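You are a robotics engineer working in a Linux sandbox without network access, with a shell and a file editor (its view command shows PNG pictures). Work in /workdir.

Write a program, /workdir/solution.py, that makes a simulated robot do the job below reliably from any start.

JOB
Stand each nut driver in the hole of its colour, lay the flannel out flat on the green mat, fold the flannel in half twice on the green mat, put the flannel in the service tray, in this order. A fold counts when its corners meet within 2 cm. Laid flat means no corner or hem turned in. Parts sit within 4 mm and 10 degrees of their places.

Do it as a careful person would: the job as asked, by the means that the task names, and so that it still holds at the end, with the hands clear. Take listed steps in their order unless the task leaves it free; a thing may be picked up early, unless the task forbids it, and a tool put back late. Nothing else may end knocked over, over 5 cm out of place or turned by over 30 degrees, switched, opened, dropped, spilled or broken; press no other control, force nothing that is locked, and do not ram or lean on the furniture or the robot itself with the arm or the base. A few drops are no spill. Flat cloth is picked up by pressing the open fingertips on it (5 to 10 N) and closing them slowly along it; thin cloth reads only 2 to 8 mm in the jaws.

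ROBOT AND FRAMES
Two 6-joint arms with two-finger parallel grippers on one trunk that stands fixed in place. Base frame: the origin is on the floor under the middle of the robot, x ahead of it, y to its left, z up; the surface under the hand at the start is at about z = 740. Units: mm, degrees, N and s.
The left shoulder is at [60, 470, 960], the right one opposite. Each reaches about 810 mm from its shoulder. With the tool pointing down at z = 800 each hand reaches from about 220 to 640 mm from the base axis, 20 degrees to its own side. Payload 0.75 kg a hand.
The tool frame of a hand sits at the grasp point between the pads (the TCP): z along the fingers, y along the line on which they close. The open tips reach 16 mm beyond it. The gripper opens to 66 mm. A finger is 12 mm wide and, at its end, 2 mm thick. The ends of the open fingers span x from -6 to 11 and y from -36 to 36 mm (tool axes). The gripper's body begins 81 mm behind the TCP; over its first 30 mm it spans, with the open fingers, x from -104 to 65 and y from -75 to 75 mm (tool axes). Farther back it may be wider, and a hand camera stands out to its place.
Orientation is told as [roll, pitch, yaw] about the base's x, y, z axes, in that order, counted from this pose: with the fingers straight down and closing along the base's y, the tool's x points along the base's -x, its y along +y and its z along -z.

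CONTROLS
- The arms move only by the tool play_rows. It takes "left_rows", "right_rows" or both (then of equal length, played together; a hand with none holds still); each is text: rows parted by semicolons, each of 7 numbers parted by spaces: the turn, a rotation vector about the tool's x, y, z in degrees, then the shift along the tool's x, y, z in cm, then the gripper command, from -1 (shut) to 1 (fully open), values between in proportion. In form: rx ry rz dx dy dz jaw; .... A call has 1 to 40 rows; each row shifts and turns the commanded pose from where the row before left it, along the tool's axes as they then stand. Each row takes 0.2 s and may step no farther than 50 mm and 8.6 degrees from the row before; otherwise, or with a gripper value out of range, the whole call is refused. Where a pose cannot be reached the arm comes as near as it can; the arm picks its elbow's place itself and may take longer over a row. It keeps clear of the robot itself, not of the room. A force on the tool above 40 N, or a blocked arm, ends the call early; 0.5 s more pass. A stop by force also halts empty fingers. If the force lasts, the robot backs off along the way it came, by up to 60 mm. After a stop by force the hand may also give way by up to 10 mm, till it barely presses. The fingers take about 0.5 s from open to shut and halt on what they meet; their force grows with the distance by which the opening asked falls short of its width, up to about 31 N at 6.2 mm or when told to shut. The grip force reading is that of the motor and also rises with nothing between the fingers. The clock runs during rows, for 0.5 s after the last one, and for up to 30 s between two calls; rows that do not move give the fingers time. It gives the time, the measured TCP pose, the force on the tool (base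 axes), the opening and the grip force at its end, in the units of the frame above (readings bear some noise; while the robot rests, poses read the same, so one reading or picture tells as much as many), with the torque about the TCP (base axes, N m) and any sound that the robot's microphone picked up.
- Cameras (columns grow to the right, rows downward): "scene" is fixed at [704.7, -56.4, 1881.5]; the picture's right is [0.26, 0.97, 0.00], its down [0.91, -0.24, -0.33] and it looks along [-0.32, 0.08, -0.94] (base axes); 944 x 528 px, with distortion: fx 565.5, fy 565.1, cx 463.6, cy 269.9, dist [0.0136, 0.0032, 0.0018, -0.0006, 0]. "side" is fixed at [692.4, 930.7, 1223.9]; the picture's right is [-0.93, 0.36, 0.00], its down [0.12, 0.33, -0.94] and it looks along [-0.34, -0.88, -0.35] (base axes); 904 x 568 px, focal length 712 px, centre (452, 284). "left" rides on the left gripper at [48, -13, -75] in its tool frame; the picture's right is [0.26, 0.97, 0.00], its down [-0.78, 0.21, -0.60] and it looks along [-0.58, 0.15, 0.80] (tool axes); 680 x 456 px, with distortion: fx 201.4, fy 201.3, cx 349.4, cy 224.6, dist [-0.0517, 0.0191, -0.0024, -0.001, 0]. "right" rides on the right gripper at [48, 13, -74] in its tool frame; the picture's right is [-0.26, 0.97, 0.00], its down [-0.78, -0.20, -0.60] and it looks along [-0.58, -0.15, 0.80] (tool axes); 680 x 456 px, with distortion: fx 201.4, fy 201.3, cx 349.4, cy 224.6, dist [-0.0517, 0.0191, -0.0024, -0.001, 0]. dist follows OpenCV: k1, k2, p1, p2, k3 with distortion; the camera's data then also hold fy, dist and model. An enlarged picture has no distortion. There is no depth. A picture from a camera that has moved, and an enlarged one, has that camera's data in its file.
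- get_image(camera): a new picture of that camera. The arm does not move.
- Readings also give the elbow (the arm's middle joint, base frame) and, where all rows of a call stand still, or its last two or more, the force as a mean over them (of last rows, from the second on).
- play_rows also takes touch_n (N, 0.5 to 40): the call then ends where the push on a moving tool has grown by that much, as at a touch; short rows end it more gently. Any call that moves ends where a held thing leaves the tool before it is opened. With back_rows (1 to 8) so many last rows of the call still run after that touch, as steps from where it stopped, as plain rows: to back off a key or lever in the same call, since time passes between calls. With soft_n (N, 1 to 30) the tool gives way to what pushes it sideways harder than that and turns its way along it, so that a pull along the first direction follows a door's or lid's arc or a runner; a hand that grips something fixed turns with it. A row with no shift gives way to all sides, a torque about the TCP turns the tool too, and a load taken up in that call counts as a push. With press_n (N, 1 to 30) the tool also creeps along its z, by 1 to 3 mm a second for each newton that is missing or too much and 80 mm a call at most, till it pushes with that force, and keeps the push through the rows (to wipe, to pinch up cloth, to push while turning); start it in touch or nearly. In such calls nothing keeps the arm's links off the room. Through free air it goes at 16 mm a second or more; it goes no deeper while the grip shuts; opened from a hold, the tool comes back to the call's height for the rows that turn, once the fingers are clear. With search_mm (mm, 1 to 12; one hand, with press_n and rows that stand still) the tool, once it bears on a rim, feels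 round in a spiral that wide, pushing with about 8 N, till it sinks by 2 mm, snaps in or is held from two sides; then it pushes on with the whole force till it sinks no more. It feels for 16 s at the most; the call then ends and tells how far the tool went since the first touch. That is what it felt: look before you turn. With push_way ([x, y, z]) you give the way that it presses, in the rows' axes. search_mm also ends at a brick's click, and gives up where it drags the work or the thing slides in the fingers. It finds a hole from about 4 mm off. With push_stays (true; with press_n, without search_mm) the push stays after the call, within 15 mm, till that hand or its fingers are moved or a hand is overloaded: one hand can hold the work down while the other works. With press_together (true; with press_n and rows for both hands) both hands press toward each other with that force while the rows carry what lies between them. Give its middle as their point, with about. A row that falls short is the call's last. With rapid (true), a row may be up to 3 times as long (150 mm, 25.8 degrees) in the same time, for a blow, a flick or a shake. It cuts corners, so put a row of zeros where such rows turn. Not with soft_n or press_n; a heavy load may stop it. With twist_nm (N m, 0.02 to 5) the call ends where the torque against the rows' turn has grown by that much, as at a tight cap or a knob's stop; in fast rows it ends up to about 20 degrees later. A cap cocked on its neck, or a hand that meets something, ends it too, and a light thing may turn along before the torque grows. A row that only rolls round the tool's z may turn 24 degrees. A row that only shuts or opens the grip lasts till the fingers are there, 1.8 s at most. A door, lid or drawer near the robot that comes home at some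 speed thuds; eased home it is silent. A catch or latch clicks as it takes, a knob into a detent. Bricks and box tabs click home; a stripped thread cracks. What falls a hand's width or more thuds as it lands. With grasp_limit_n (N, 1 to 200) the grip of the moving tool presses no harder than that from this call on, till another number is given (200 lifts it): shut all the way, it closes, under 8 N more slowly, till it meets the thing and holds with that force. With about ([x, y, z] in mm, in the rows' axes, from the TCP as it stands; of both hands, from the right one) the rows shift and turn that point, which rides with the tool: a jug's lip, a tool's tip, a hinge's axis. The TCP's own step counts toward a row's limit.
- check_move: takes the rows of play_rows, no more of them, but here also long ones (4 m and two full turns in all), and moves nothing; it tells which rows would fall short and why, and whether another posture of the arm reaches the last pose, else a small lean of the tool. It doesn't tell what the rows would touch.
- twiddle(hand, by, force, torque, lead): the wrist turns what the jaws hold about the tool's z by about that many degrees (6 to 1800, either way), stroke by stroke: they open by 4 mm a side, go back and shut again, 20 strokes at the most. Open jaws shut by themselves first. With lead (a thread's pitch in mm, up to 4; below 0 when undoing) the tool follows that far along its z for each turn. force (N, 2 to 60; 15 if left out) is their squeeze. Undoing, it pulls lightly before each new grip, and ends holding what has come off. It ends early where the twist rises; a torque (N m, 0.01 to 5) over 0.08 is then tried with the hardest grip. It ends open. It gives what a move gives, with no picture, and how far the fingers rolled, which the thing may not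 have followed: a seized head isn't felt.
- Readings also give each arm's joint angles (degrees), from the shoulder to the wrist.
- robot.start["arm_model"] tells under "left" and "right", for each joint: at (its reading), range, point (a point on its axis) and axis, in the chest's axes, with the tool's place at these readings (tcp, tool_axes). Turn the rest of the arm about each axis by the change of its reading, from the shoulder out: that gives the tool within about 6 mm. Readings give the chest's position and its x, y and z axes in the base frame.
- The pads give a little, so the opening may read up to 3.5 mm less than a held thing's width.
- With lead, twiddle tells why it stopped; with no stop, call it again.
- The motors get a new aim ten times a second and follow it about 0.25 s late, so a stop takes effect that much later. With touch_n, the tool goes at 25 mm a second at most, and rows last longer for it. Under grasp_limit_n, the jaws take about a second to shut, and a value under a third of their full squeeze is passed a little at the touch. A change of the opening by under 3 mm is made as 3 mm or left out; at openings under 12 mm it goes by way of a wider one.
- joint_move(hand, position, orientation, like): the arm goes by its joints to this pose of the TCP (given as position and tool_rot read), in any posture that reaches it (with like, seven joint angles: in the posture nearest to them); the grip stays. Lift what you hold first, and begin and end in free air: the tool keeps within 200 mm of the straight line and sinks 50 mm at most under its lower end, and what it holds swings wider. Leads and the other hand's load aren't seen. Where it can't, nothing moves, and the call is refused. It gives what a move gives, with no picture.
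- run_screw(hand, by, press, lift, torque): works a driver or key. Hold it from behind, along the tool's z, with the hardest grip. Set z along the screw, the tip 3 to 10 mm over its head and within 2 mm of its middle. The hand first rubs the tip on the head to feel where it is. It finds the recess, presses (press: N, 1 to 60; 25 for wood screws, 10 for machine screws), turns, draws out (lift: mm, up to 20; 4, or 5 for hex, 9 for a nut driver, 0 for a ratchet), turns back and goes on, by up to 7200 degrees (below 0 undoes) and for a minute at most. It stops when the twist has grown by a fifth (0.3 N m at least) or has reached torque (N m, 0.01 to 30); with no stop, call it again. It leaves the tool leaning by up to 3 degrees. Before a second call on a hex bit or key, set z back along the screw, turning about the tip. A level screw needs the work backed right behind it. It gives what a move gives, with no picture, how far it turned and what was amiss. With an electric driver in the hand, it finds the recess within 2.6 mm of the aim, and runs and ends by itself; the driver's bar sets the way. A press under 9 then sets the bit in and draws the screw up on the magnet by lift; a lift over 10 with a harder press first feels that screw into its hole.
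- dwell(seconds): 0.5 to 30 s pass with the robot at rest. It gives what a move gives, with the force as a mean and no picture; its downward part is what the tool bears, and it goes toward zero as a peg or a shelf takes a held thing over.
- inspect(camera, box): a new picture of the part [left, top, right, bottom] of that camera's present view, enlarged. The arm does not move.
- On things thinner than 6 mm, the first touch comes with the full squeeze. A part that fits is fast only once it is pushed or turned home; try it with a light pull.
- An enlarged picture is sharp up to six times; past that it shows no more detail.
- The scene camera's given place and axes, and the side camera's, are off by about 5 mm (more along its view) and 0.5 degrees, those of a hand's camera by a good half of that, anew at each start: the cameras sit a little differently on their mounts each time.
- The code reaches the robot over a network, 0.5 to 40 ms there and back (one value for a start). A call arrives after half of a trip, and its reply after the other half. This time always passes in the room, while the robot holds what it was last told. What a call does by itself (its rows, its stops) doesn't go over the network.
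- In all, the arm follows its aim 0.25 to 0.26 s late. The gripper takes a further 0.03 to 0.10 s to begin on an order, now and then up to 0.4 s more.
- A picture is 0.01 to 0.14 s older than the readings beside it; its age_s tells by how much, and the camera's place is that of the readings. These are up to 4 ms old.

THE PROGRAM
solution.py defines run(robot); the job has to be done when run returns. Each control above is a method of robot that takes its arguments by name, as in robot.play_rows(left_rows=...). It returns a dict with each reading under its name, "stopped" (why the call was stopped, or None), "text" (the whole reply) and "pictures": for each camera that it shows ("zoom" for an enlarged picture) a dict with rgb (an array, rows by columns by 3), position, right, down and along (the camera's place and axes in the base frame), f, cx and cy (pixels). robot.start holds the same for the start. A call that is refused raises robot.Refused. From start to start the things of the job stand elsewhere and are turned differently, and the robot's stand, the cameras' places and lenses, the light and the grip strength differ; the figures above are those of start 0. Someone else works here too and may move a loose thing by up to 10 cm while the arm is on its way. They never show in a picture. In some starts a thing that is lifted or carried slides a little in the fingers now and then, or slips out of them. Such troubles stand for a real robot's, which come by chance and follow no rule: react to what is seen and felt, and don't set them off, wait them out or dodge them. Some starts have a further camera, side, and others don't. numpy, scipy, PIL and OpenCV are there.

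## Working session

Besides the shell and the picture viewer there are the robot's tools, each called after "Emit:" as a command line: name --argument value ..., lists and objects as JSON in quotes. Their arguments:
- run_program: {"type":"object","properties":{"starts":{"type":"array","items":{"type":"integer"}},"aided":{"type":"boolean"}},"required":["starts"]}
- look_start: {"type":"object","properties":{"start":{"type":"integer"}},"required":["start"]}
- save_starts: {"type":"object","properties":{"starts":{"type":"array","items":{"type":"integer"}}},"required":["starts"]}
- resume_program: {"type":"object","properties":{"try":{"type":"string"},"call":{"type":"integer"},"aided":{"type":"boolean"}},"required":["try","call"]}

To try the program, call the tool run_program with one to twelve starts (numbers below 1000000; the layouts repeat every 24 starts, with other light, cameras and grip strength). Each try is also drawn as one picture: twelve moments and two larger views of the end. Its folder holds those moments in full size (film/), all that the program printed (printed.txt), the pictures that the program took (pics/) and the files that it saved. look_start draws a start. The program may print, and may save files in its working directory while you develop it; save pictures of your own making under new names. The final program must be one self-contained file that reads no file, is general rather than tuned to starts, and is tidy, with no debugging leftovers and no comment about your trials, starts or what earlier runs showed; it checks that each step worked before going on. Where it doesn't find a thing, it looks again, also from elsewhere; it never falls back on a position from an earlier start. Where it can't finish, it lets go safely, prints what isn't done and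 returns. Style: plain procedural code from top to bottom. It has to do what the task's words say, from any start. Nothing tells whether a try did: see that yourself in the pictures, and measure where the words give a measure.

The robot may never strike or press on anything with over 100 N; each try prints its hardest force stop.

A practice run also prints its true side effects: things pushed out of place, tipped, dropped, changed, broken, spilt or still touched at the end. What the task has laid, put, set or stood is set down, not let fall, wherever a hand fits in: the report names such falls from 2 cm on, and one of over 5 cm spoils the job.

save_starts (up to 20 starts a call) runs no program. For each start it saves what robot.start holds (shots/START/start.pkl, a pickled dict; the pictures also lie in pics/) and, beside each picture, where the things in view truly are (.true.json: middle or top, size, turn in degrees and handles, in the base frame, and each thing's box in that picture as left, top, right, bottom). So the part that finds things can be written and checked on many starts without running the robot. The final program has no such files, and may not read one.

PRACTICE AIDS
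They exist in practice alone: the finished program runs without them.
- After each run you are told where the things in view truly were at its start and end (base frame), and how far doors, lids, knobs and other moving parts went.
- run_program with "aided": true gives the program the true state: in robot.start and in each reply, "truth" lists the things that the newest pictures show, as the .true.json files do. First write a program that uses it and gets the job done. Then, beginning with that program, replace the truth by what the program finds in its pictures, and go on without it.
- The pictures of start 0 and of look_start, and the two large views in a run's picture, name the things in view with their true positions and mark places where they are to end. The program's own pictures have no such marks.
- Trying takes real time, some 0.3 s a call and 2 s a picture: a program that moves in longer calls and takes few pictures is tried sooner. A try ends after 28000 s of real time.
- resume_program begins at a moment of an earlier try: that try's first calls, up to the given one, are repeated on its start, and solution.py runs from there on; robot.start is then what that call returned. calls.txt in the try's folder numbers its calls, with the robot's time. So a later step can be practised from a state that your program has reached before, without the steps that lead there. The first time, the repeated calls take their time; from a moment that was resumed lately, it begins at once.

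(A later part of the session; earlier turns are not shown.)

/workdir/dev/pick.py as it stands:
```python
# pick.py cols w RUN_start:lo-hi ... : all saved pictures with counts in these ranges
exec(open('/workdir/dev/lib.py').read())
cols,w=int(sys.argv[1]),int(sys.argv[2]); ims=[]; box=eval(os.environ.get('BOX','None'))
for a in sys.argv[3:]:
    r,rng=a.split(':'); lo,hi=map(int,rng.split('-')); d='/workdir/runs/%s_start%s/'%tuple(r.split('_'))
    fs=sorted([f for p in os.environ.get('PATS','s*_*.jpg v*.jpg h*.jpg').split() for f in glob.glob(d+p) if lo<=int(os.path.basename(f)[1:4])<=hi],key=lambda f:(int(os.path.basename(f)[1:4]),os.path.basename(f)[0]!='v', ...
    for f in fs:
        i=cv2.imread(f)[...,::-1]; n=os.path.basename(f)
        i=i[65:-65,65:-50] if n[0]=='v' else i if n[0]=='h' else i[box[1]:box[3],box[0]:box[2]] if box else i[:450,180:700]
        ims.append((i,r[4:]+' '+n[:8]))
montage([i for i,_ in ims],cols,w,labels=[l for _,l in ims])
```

```bash
cd /workdir; awk '/STATE ready/{f=1} f' runs/080_*/log.txt | grep -av "^   pic\|^cloth share" | sed 's/  */ /g' | cut -c1-210 | tail -32; PATS='h*.jpg' python3 dev/pick.py 3 620 080_1:0-999
```

```text
STATE ready t 494.5
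[ 270 495.8] n4 | r [ 429.6 -180.7 900. ] e[ -3.5 -14.5 -15. ] q[39 25 83 -3 69 -6] F[-1 1 -4] w66.0 g0 
[ 270 496.6] n0 {'joints': 1} | r [ 429.7 -181.1 900.8] e[ -3.4 -14.9 -14.2] q[39 25 83 -3 70 -6] F[-1 -1 -4] w66.0 g0 
[ 272 499.9] n14 | r [ 249. -469.2 993.6] e[-1. 0.8 3.6] q[ 2 -32 129 -3 81 -4] F[4 2 3] w66.0 g0 
TRUTH [[513, -274, 741], [499, -261, 762], [509, -274, 750], [516, -272, 749]] {'top_z': 762.0, 'lies_open': 0.26}
striped [0.6 9.9 0.7 0. ]
CORNERS before along [ 0 13 0 1] aside [ 0 13 3 -3] z [ 1 22 10 9] at [ 513 -274] 3d 28 xy 20
[ 276 504.0] n15 | r [ 432.5 -165. 779.2] e[ 0.7 -2.1 -0.8] q[ 41 28 108 -4 19 -4] F[-1 -1 3] w0.0 g15 
[ 278 505.8] n6 | r [ 437.8 -159.5 745.5] e[6. 3.4 7.5] q[ 41 34 108 -3 13 -4] F[-8 -5 11] w0.0 g16 
options [(1, array([ -43, 58, 74, -98, 40, -142])), (1, array([-43, 58, 74, 81, -40, 37])), (-1, array([-43, 59, 73, -97, 40, 36])), (-1, array([ -43, 59, 73, 82, -40, -143]))]
[ 291 513.5] n33 | l [432.9 -84.3 792.2] e[-0.3 -0.7 -1.1] q[-45 56 73 85 -38 32] F[-6 6 4] w66.0 g0 
[ 293 514.9] n4 | l [432.9 -85.1 774.5] e[-0.4 -1.3 1.3] q[-45 59 71 84 -39 33] F[-7 8 5] w65.8 g0 
[ 300 517.8] n12 {'press_n': 3.0} | l [ 440.3 -116.1 773.9] e[6.6 1.7 0.7] q[-47 64 61 89 -37 25] F[-7 10 8] w65.3 g0 
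TOE [ 7. -22.6 2.5]
CORNERS scooped along [ 0 11 0 0] aside [ 0 13 3 -2] z [ 1 21 10 9] at [ 517 -269] 3d 27 xy 19
[ 310 520.7] n11 | l [ 431.2 -109. 750.3] e[-9.1 -7. 0. ] q[-50 64 51 135 -38 -19] F[-8 8 7] w2.2 g16 
CORNERS shut along [ 0 18 1 0] aside [ 0 10 4 -2] z [ 1 22 9 9] at [ 519 -266] 3d 30 xy 21
[ 316 522.5] n6 | r [ 431. -162.4 797.8] e[-0.8 0.6 -0.2] q[ 41 26 108 -3 22 -4] F[-1 0 -5] w0.0 g15 
[ 321 524.4] n7 | l [431.6 -62.9 782.7] e[ -8.2 -0.9 -12.6] q[-47 53 67 132 -37 -13] F[ 9 -10 -6] w2.2 g17 
CORNERS lifted along [ 0 62 7 1] aside [ 0 5 9 -1] z [ 1 22 10 11] at [ 518 -257] 3d 66 xy 62
W 2.2
```

View /workdir/dev/v.jpg

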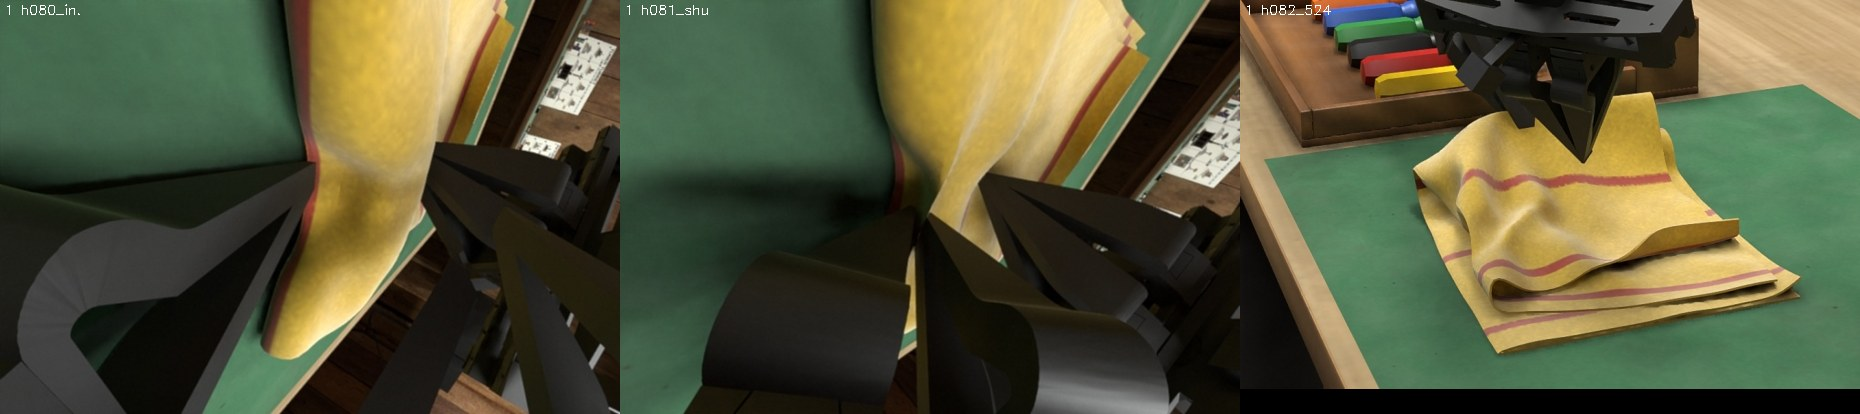

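```bash
cd /workdir && wc -l src/*.py
```

```text
   192 src/a_geometry.py
   115 src/b_cameras.py
   229 src/c_landmarks.py
   288 src/d_motion.py
    67 src/e_survey.py
   221 src/f_drivers.py
   172 src/g_standing.py
   165 src/h_cloth_sight.py
    66 src/i_hanging_sight.py
   270 src/j_cloth_moves.py
   240 src/k_spreading.py
   138 src/l_folding.py
    57 src/m_stowing.py
   107 src/y_dev.py
  2327 total
```

```bash
cd /workdir && cat src/a_geometry.py src/b_cameras.py src/d_motion.py
```

```text
"""Stand six nut drivers in their holes, then spread, fold and stow a flannel.

Units are mm, degrees and N in the robot's base frame. A pose is a pair (position, axes).
"""
import re
import time, pickle  # DEV
from types import SimpleNamespace

import cv2
import numpy as np
from scipy import ndimage
from scipy.optimize import least_squares, linear_sum_assignment
from scipy.spatial.transform import Rotation

HANDS = ("left", "right")
UP = np.array([0.0, 0.0, 1.0])
FINGERS_DOWN = np.diag([-1.0, 1.0, -1.0])

# The arms.
SHOULDER = {"left": np.array([60.0, 470.0, 960.0]), "right": np.array([60.0, -470.0, 960.0])}
JOINT_SIGN = {"left": np.array([-1, 1, 1, -1, 1, -1]), "right": np.ones(6)}
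JOINT_LOW = np.array([-170.0, -100.0, 22.0, -171.0, -101.0, -171.0])
JOINT_HIGH = np.array([170.0, 68.6, 172.0, 171.0, 122.0, 171.0])
UPPER_ARM, FOREARM, WRIST = np.array([59.5, 0.0, 300.0]), 300.0, 199.75
TIP = np.array([5.0, 0.0, 16.0])  # between the fingertips, in the tool's axes
FULLY_OPEN = 66.0

# The workplace. The tray's x runs from its near wall to its rail, from the row of holes.
TABLE_Z = 740.0
MAT_HALF = np.array([200.0, 235.0])
RAIL_Z, TRAY_FLOOR_Z = 798.0, 746.0
TRAY_OUTSIDE = ((-267.0, -165.0), (25.0, 165.0))
TRAY_INSIDE = ((-259.0, -157.0), (-25.0, 157.0))
HOLE_PITCH, RING_RADIUS = 52.0, 16.0

S = SimpleNamespace()  # what the program knows of the robot and the room


class Trouble(Exception):
    """A step could not be carried out."""


# ---------------------------------------------------------------- geometry

def unit(v):
    v = np.asarray(v, float)
    return v / (np.linalg.norm(v, axis=-1, keepdims=True) + 1e-12)


def length(v):
    return np.linalg.norm(v, axis=-1)


def at_height(xy, z):
    xy = np.asarray(xy, float)[..., :2]
    return np.concatenate([xy, np.full(xy.shape[:-1] + (1,), float(z))], -1)


def heading(v):
    return np.degrees(np.arctan2(v[1], v[0]))


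def direction(angle):
    return np.array([np.cos(np.radians(angle)), np.sin(np.radians(angle))])


def across(v):
    return np.array([-v[1], v[0]])


def wrap(angle, period=360.0):
    return (angle + period / 2) % period - period / 2


def turned(vector):
    return cv2.Rodrigues(np.radians(np.asarray(vector, float)))[0]


def turn_of(axes):
    return Rotation.from_matrix(axes).as_rotvec(degrees=True)


def about_z(angle):
    c, s = direction(angle)
    return np.array([[c, -s, 0.0], [s, c, 0.0], [0.0, 0.0, 1.0]])


def about_y(angle):
    c, s = direction(angle)
    return np.array([[c, 0.0, s], [0.0, 1.0, 0.0], [-s, 0.0, c]])


def tool_axes(yaw, lean=0.0):
    """Fingers down and closing across the yaw, their tips leaning toward the yaw."""
    return about_z(yaw) @ about_y(-lean) @ FINGERS_DOWN


def to_frame(frame, xy):
    """Base coordinates into those of a flat frame (x, y, yaw)."""
    return (np.asarray(xy, float)[..., :2] - frame[:2]) @ about_z(frame[2])[:2, :2]


def from_frame(frame, xy):
    return frame[:2] + np.asarray(xy, float)[..., :2] @ about_z(frame[2])[:2, :2].T


def within(frame, box, xy, margin=0.0):
    local = to_frame(frame, xy)
    return np.all((local > np.subtract(box[0], margin)) & (local < np.add(box[1], margin)), -1)


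# ---------------------------------------------------------------- kinematics
# An arm's model holds six offsets of its joints, the shift of its base and the base's tilt.
# Without one, the fitted model is meant; AS_READ gives the pose that the robot reports.

AS_READ = np.zeros(11)
TCP = np.zeros(3)


def arm_chain(hand, q, model=None):
    """The tool's pose, with the axes of the six joints and a point on each."""
    model = S.model[hand] if model is None else model
    q, shoulder = q + model[:6], SHOULDER[hand] + model[6:9]
    waist = turned([model[9], model[10], 0]) @ about_z(q[0])
    fore = waist @ about_y(q[1] + q[2])
    roll = fore @ about_z(q[3])
    axes = roll @ about_y(q[4]) @ about_z(q[5])
    elbow = shoulder + waist @ about_y(q[1]) @ UPPER_ARM
    wrist = elbow + FOREARM * fore[:, 2]
    spins = np.array([waist[:, 2], waist[:, 1], waist[:, 1], fore[:, 2], roll[:, 1], axes[:, 2]])
    return wrist + WRIST * axes[:, 2], axes, spins, np.array([shoulder, shoulder, elbow, wrist, wrist, wrist])


def tool_pose(hand, q, point=TCP, model=None):
    position, axes = arm_chain(hand, q, model)[:2]
    return position + axes @ point, axes


def solve_near(hand, place, axes, near, point=TIP, freedom=8.0, model=None):
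    """Joint angles close to `near` that bring a point of the tool to a place.

    The orientation gives way at the joints' ends and where the wrist is straight.
    """
    low, high = (JOINT_LOW, JOINT_HIGH) if model is None else (JOINT_LOW - 30, JOINT_HIGH + 30)
    q = np.clip(near, low, high)
    for _ in range(25):
        position, now, spins, points = arm_chain(hand, q, model)
        position = position + now @ point
        slope = np.vstack([np.radians(np.cross(spins, position - points).T) * 8, spins.T, np.eye(6) / freedom])
        error = np.r_[(place - position) * 8, turn_of(axes @ now.T), (near - q) / freedom]
        step = np.linalg.lstsq(slope, error, rcond=None)[0]
        stuck = ((q >= high) & (step > 0)) | ((q <= low) & (step < 0))
        if stuck.any():
            step = np.linalg.lstsq(slope * ~stuck, error, rcond=None)[0]
        size = np.abs(step).max()
        q = np.clip(q + step * min(1.0, 12.0 / (size + 1e-9)), low, high)
        if size < 0.01:
            break
    return q


def postures(hand, place, axes, point=TIP, margin=0.0):
    """All joint angles within the joints' ranges that give exactly this pose."""
    model = S.model[hand]
    level = turned([-model[9], -model[10], 0])
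    wrist = level @ (place - axes @ (point + WRIST * UP) - SHOULDER[hand] - model[6:9])
    upper = length(UPPER_ARM)
    cosine = (wrist @ wrist - upper ** 2 - FOREARM ** 2) / (2 * upper * FOREARM)
    if abs(cosine) > 1:
        return []
    bend, crank = np.degrees(np.arccos(cosine)), heading(UPPER_ARM[[2, 0]])
    q1, q3 = heading(wrist), bend + crank
    q2 = heading([wrist[2], length(wrist[:2])]) - heading([upper, 0] + FOREARM * direction(bend)) - crank
    rest = (about_z(q1) @ about_y(q2 + q3)).T @ level @ axes
    q4, q6 = heading(rest[:2, 2]), heading([-rest[2, 0], rest[2, 1]])
    q5 = np.degrees(np.arccos(np.clip(rest[2, 2], -1, 1)))
    found = wrap(np.array([[q1, q2, q3, q4, q5, q6], [q1, q2, q3, q4 + 180, -q5, q6 + 180]]) - model[:6])
    return [q for q in found if np.all((q > JOINT_LOW + margin) & (q < JOINT_HIGH - margin))]


def other_hand(hand):
    return HANDS[1 - HANDS.index(hand)]


def bearing(hand, place):
    return heading(np.asarray(place)[:2] - SHOULDER[hand][:2])


def distance_from(hand, place):
    return length(np.asarray(place)[..., :2] - SHOULDER[hand][:2])


# ---------------------------------------------------------------- cameras

def project(camera, points):
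    d = np.asarray(points, float) - camera["position"]
    depth = np.maximum(d @ camera["along"], 1e-3)
    x, y = d @ camera["right"] / depth, d @ camera["down"] / depth
    k = camera.get("dist")
    if k is not None:
        r2 = np.minimum(x * x + y * y, 9.0)
        gain = 1 + k[0] * r2 + k[1] * r2 ** 2 + k[4] * r2 ** 3
        x, y = (x * gain + 2 * k[2] * x * y + k[3] * (r2 + 2 * x * x),
                y * gain + k[2] * (r2 + 2 * y * y) + 2 * k[3] * x * y)
    return np.stack([camera["cx"] + camera["f"] * x,
                     camera["cy"] + camera.get("fy", camera["f"]) * y], -1)


def sight_lines(camera, pixels):
    lens = np.array([[camera["f"], 0, camera["cx"]],
                     [0, camera.get("fy", camera["f"]), camera["cy"]], [0, 0, 1]])
    dist = np.zeros(5) if camera.get("dist") is None else np.asarray(camera["dist"], float)
    xy = cv2.undistortPointsIter(np.asarray(pixels, float).reshape(-1, 1, 2), lens, dist,
                                 None, None, (3, 30, 1e-6)).reshape(-1, 2)
    return unit(xy[:, :1] * camera["right"] + xy[:, 1:] * camera["down"] + camera["along"])


def meet_level(origin, rays, z):
    """Where sight lines meet a level plane; those that miss it end far away."""
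    return origin + rays * ((origin[2] - z) / np.maximum(-rays[..., 2:], 1e-3))


def in_picture(camera, points, border=2):
    pixels = project(camera, points)
    height, width = camera["rgb"].shape[:2]
    return np.all((pixels > border) & (pixels < np.array([width, height]) - 1 - border), -1)


def sample(image, pixels):
    grid = np.clip(np.asarray(pixels, np.float32), -9, 9999)
    values = cv2.remap(image, grid.reshape(len(grid), -1, 2), None, cv2.INTER_LINEAR)
    return values.reshape(grid.shape[:-1] + image.shape[2:])


def top_view(camera, centre, half, z, cell=1.0):
    """The picture laid on a level plane: colours, places and validity, indexed by x, y."""
    half = np.broadcast_to(half, 2)
    xs, ys = (centre[i] + np.arange(-half[i], half[i] + cell / 2, cell) for i in (0, 1))
    places = at_height(np.stack(np.meshgrid(xs, ys, indexing="ij"), -1), z)
    image = camera["rgb"].astype(np.float32)
    blur = 0.4 * cell * camera["f"] / length(at_height(centre, z) - camera["position"])
    if blur > 0.5:
        image = cv2.GaussianBlur(image, (0, 0), blur)
    return sample(image, project(camera, places)), places[..., :2], in_picture(camera, places)


def tint(rgb):
    """Red and blue against green, on a log scale: free of the brightness."""
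    level = np.log(np.asarray(rgb, np.float32) + 8)
    return np.stack([level[..., 0] - level[..., 1], level[..., 2] - level[..., 1]], -1)


def shifted(camera, rotation, shift):
    moved = dict(camera, position=rotation @ camera["position"] + shift)
    for key in ("right", "down", "along"):
        moved[key] = rotation @ camera[key]
    return moved


def camera_error(name, reading, model, mount):
    """The rigid motion from a camera's given pose to its true one."""
    if name not in HANDS:
        rotation, given = turned(mount[3:]), S.lens[name]["position"]
        return rotation, given + mount[:3] - rotation @ given
    given, given_axes = tool_pose(name, reading, S.lens[name]["position"], AS_READ)
    place, axes = tool_pose(name, reading, S.lens[name]["position"] + mount[:3], model)
    rotation = axes @ turned(mount[3:]) @ given_axes.T
    return rotation, place - rotation @ given


def corrected(name, picture, reading):
    return shifted(picture, *camera_error(name, reading, S.model.get(name), S.mount[name]))


def camera_at(name, q=None):
    """A camera as it truly stands, with its arm at these joint angles."""
    if name not in HANDS:
        return corrected(name, S.lens[name], None)
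    place, axes = tool_pose(name, q, TCP, AS_READ)
    return corrected(name, shifted(S.lens[name], axes, place), q)


def take_picture(name):
    picture = S.robot.get_image(camera=name)["pictures"][name]
    record(name, corrected(name, picture, S.reading.get(name)))  # DEV
    return corrected(name, picture, S.reading.get(name))


def take_close_up(name, points):
    """An enlarged picture that holds these points, as far as the camera sees them."""
    camera = camera_at(name, S.reading.get(name))
    size = np.array(camera["rgb"].shape[1::-1], float)
    pixels = np.clip(project(camera, points), 0, size)
    low, high = pixels.min(0), pixels.max(0)
    half = np.maximum((high - low) / 2, size / 14)
    middle = np.clip((low + high) / 2, half, size - half)
    box = [int(round(v)) for v in np.r_[middle - half, middle + half]]
    reply = S.robot.inspect(camera=name, box=box)
    S.truth = reply.get("truth")  # DEV
    record(name + "z", corrected(name, reply["pictures"]["zoom"], S.reading.get(name)))  # DEV
    return corrected(name, reply["pictures"]["zoom"], S.reading.get(name))


def square_round(centre, half, z):
    return at_height(centre[:2] + half * np.array([[-1, -1], [1, -1], [1, 1], [-1, 1]]), z)


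# ---------------------------------------------------------------- moving the arms
# The joints stick: each comes to rest short of its command. So the command leads the wanted
# angle in the direction of travel, by a lag that is learned on the way.

USUAL_LAG = np.array([[-0.25, -1.0, -0.7, -0.5, -0.35, -0.6], [0.25, 0.3, 0.7, 0.5, 0.35, 0.6]])
GRIPPER_CORNERS = np.array([[x, side * y, z] for side in (-1, 1) for x, y, z in (
    (5, 36, 16), (14, 38, -15), (22, 42, -45), (65, 45, -81), (0, 75, -81), (0, 75, -92), (-104, 25, -81), (-55, 0, -70))], float)
TRAVEL_Z = 915.0


def read_pose(reply, hand):
    axes = Rotation.from_euler("xyz", reply[hand + "_tool_rot"], degrees=True).as_matrix() @ FINGERS_DOWN
    return np.array(reply[hand + "_position"], float), axes


def note(reply):
    S.last = reply
    for hand in HANDS:
        rounded = np.delete(reply[hand + "_joint angles"], 2) * JOINT_SIGN[hand]
        S.reading[hand] = solve_near(hand, *read_pose(reply, hand), rounded, TCP, 3.0, AS_READ)


def begin(robot):
    S.robot = robot
    S.model = {hand: np.zeros(11) for hand in HANDS}
    S.mount = {name: np.zeros(6) for name in HANDS + ("scene",)}
    S.reading, S.holes, S.tray, S.standing, S.lying = {}, {}, None, set(), {}
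    note(robot.start)
    S.goal = dict(S.reading)
    S.command = {hand: read_pose(robot.start, hand) for hand in HANDS}
    S.lead = {hand: np.zeros(6) for hand in HANDS}
    S.lag = {hand: USUAL_LAG.copy() for hand in HANDS}
    S.opening = {hand: FULLY_OPEN for hand in HANDS}
    S.adrift = {hand: True for hand in HANDS}
    S.lens = {"scene": robot.start["pictures"]["scene"]}
    for hand in HANDS:
        place, axes = S.command[hand]
        S.lens[hand] = shifted(robot.start["pictures"][hand], axes.T, -axes.T @ place)


def width(hand):
    return S.last[hand + "_width"]


def now_at(hand, point=TIP):
    return tool_pose(hand, S.reading[hand], point)


def aimed_at(hand, point=TIP):
    return tool_pose(hand, S.goal[hand], point)


def go_by_joints(hand, q):
    """Command joint angles outright, which needs no straight path; returns whether that worked."""
    place, axes = tool_pose(hand, q, TCP, AS_READ)
    angles = Rotation.from_matrix(axes @ FINGERS_DOWN).as_euler("xyz", degrees=True)
    try:
        note(S.robot.joint_move(hand=hand, position=place.tolist(), orientation=angles.tolist(),
                                like=np.insert(q * JOINT_SIGN[hand], 2, 0.0).tolist()))
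    except S.robot.Refused as refusal:
        log("joint move refused", refusal)  # DEV
        return False
    S.command[hand], S.adrift[hand] = (place, axes), bool(S.last["stopped"])
    report([hand], 0, {"joints": 1}, S.last["stopped"])  # DEV
    return not S.adrift[hand]


def bulge(hand, q):
    """How far the fingertips stray from the straight line when the joints go to these angles."""
    ends = [tool_pose(hand, angles, TIP)[0] for angles in (S.reading[hand], q, (S.reading[hand] + q) / 2)]
    return length(ends[2] - (ends[0] + ends[1]) / 2)


def rows_for(commands, openings, pace):
    """Rows of text, the pose that each leaves commanded and the command that each belongs to."""
    rows, poses, sources = {hand: [] for hand in commands}, {hand: [S.command[hand]] for hand in commands}, []
    for i in range(len(next(iter(commands.values())))):
        aims = {hand: tool_pose(hand, commands[hand][i], TCP, AS_READ) for hand in commands}
        moves = {hand: (aims[hand][0] - poses[hand][-1][0], turn_of(poses[hand][-1][1].T @ aims[hand][1]))
                 for hand in commands}
        parts = max(int(max(length(shift) / 49.5, length(turn) / 8.5) / pace) + 1 for shift, turn in moves.values())
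        sources += [i] * parts
        for hand, (shift, turn) in moves.items():
            for _ in range(parts):
                place, axes = poses[hand][-1]
                jaw = 2 * openings[hand][i] / FULLY_OPEN - 1
                rows[hand].append(" ".join("%.4f" % v for v in (*turn / parts, *axes.T @ shift / parts / 10, jaw)))
                poses[hand].append((place + shift / parts, axes @ turned(turn / parts)))
    return rows, poses, sources


def play(commands, openings, **options):
    """Play commanded joint angles as rows; returns why the robot stopped early, or None."""
    rows, poses, sources = rows_for(commands, openings, 3 if "rapid" in options else 1)
    for first in range(0, len(sources), 40):
        note(S.robot.play_rows(**{hand + "_rows": "; ".join(rows[hand][first:first + 40]) for hand in rows}, **options))
        stopped, short = S.last["stopped"], re.search(r"row (\d+)[^()]*short", S.last["text"])
        for hand in commands:
            S.command[hand] = poses[hand][min(first + 40, len(sources))]
            S.opening[hand] = openings[hand][-1]
        report(commands, len(sources), options, stopped or (short and "fell short"))  # DEV
        if short and not stopped:
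            i = sources[first + int(short.group(1)) - 1]
            if "this posture" in S.last["text"] and "body" not in S.last["text"] and all(
                    bulge(hand, commands[hand][i]) < 15 and go_by_joints(hand, commands[hand][i]) for hand in commands):
                rest = [{hand: values[hand][i + 1:] for hand in commands} for values in (commands, openings)]
                return play(*rest, **options)
            stopped = "out of reach"
        if stopped or "press_n" in options:
            for hand in commands:
                axes = S.command[hand][1]
                S.goal[hand] = S.reading[hand]
                place, read_axes = tool_pose(hand, S.goal[hand] + S.lead[hand], TCP, AS_READ)
                S.command[hand] = (place, axes if length(turn_of(axes.T @ read_axes)) < 3 else read_axes)
                S.adrift[hand] = True
        if stopped:
            return stopped
    return None


def follow(paths, opening=None, **options):
    """Move through joint angles, one row each, the hands together."""
    count = max(len(path) for path in paths.values())
    commands, openings = {}, {}
    for hand, path in paths.items():
        commands[hand] = []
        for q in list(path) + [path[-1]] * (count - len(path)):
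            if np.abs(q - S.goal[hand]).max() > 1e-6:
                S.lead[hand] = np.clip(S.lead[hand] + 8 * (q - S.goal[hand]), *S.lag[hand])
            S.goal[hand] = q
            commands[hand].append(q + S.lead[hand])
        openings[hand] = np.broadcast_to(S.opening[hand] if opening is None else opening, count)
    return play(commands, openings, **options)


def anchor(hand):
    """In free air, set the command afresh after a stop has left it unknown."""
    q = S.reading[hand]
    if S.adrift[hand] and go_by_joints(hand, q + S.lead[hand]):
        S.goal[hand] = q


def settle(hands, tolerance=2.0, point=TIP):
    """In free air, nudge the joints that are off until the tool has come to where it is wanted."""
    for turn in range(4):
        commands = {}
        for hand in hands:
            if np.abs(S.goal[hand] - S.reading[hand]).max() > 3:
                S.goal[hand] = solve_near(hand, *aimed_at(hand, point), S.reading[hand], point)
            miss, lead, lag = S.goal[hand] - S.reading[hand], S.lead[hand], S.lag[hand]
            pushing = np.array([lead <= lag[0] + 1e-6, lead >= lag[1] - 1e-6])
            if turn == 0 and not S.adrift[hand]:
                lag[:] = np.sort(np.clip(lag + 0.4 * miss * pushing, USUAL_LAG - 1.2, USUAL_LAG + 1.2), 0)
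            place = now_at(hand, point)[0]
            if length(place - aimed_at(hand, point)[0]) > tolerance:
                _, _, spins, points = arm_chain(hand, S.reading[hand])
                matters = np.radians(np.abs(miss)) * length(np.cross(spins, place - points)) > 0.4 * tolerance
                middle, half = lag.mean(0), 0.4 * (lag[1] - lag[0])
                nudged = np.where(miss > 0, np.maximum(lead + 0.8 * miss, middle + half),
                                  np.minimum(lead + 0.8 * miss, middle - half))
                S.lead[hand] = np.where(matters, nudged, lead)
                if matters.any():
                    commands[hand] = [S.goal[hand] + S.lead[hand]]
        if not commands or play(commands, {hand: [S.opening[hand]] for hand in commands}):
            return


def line(hand, start, place, axes=None, point=TIP, step=36.0, count=None):
    """Joint angles along a straight line from those at `start`."""
    from_place, from_axes = tool_pose(hand, start, point)
    turn = np.zeros(3) if axes is None else turn_of(from_axes.T @ axes)
    count = count or int(max(length(place - from_place) / step, length(turn) / 6.5)) + 1
    path = [start]
    for share in np.arange(1, count + 1) / count:
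        aim = from_place + share * (place - from_place)
        path.append(solve_near(hand, aim, from_axes @ turned(share * turn), path[-1], point))
    return path[1:]


def move(hand, place, axes=None, point=TIP, step=36.0, opening=None, **options):
    return follow({hand: line(hand, S.goal[hand], place, axes, point, step)}, opening, **options)


def headroom(hand, q, load=(), ground=830.0):
    """How far the gripper and its load are above the ground and the things that stand on it."""
    points, as_read = (place + np.vstack([GRIPPER_CORNERS, *load]) @ axes.T
                       for place, axes in (tool_pose(hand, q), tool_pose(hand, q, TCP, AS_READ)))
    tops = np.where(np.minimum(points[:, 0], as_read[:, 0]) < 182, 864.0, ground)
    if S.holes:
        tops[within(S.tray, TRAY_OUTSIDE, points, 60 if ground > 785 else 0)] = 778.0 if ground > 730 else 765.0
        tops[within(S.tray, ((-25, -165), (25, 165)), points, 15)] = RAIL_Z + 8
        for colour in S.standing:
            tops[length(points[:, :2] - S.holes[colour]) < 42] = 888.0
    return (points[:, 2] - tops).min()


def arms_apart(hand, q):
    """The width of the widest upright gap between this arm and the other one as it stands."""
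    ways, spread = direction(np.arange(0, 360, 10.0)), []
    for arm, angles in ((hand, q), (other_hand(hand), S.reading[other_hand(hand)])):
        place, axes, _, joints = arm_chain(arm, angles)
        spread.append(((place + GRIPPER_CORNERS @ axes.T)[:, :2] @ ways, joints[:, :2] @ ways))
    return np.max(np.minimum(spread[0][0].min(0), spread[0][1].min(0) - 45) - np.maximum(spread[1][0].max(0), spread[1][1].max(0) + 45))


def swing(hand, start, end, load=(), spare=20.0, step=40.0):
    """Joint angles from one posture to another, raised where the gripper would come too low."""
    poses = [tool_pose(hand, start + share * (end - start)) for share in np.linspace(0, 1, 13)]
    count = int(12 * max(max(length(b[0] - a[0]) / step, length(turn_of(a[1].T @ b[1])) / 7.0)
                         for a, b in zip(poses, poses[1:]))) + 1
    count = max(count, int(np.abs(end - start).max() / 9) + 1)
    path = start + np.linspace(0, 1, count + 1)[:, None] * (end - start)
    for _ in range(3):
        lack = np.array([max(0.0, spare - headroom(hand, q, load)) for q in path])
        lack[[0, -1]] = 0
        if lack.max() < 2:
            break
        rows = np.arange(len(path))
        lift = np.max(lack[:, None] - 15.0 * np.abs(rows[:, None] - rows), 0).clip(0)
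        for i in rows[1:-1]:
            place, axes = tool_pose(hand, path[i])
            path[i] = solve_near(hand, place + lift[i] * UP, axes, path[i], TCP, 1.5)
    return list(path[1:])


def rise(hand, start, z):
    """Joint angles that take the fingertips straight up to a height, if they are lower."""
    tip = tool_pose(hand, start, TIP)[0]
    return line(hand, start, at_height(tip, z)) if tip[2] < z - 2 else [start]


def travel(hand, end, opening=None, floor=TRAVEL_Z):
    """Take an empty hand up, across and down to a posture."""
    for attempt in range(3):
        up = rise(hand, S.goal[hand], floor + 60 * attempt)
        down = rise(hand, end, floor + 60 * attempt)[::-1]
        if S.adrift[hand]:
            follow({hand: up})
            anchor(hand)
            up = [S.goal[hand]]
        if attempt == 2 and go_by_joints(hand, down[0]):
            S.goal[hand], up = down[0], down[:1]
        stopped = follow({hand: up + swing(hand, up[-1], down[0]) + down[1:] + [end]}, opening)
        if not stopped:
            if np.abs(S.reading[hand] - end).max() > 12 and bulge(hand, end) < 25:
                go_by_joints(hand, end + S.lead[hand])
            return
    raise Trouble("the %s arm was stopped on its way: %s" % (hand, stopped))


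def nearest_posture(hand, options):
    return min(options, key=lambda q: np.abs(q - S.goal[hand]).sum())


def set_opening(hands, opening, rows=2, **options):
    return follow({hand: [S.goal[hand]] * rows for hand in hands}, opening, **options)


def parking(hand, region):
    """A posture near the shoulder in which the hand hides nothing of a region from above."""
    outline = cv2.convexHull(project(camera_at("scene"), region).astype(np.float32))
    for inward in (0, 25, 50, 75):
        yaw = -inward if hand == "left" else inward
        place = at_height(SHOULDER[hand][:2] + 190 * direction(yaw), 990)
        q = nearest_posture(hand, postures(hand, place, tool_axes(yaw)))
        position, axes = tool_pose(hand, q)
        pixels = project(camera_at("scene"), position + GRIPPER_CORNERS @ axes.T)
        if all(cv2.pointPolygonTest(outline, tuple(pixel), True) < -4 for pixel in pixels):
            break
    return q


def park(hands, region):
    for hand in hands:
        q = parking(hand, region)
        if np.abs(q - S.goal[hand]).max() > 3:
            travel(hand, q)


def mat_corners(margin=0.0):
    return at_height(from_frame(S.mat, (MAT_HALF + margin) * np.array([[-1, -1], [1, -1], [1, 1], [-1, 1]])), TABLE_Z)


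def tray_corners(margin=0.0):
    (x0, y0), (x1, y1) = np.add(TRAY_OUTSIDE, [[-margin], [margin]])
    return at_height(from_frame(S.tray, [[x0, y0], [x1, y0], [x1, y1], [x0, y1]]), TRAY_FLOOR_Z)
```

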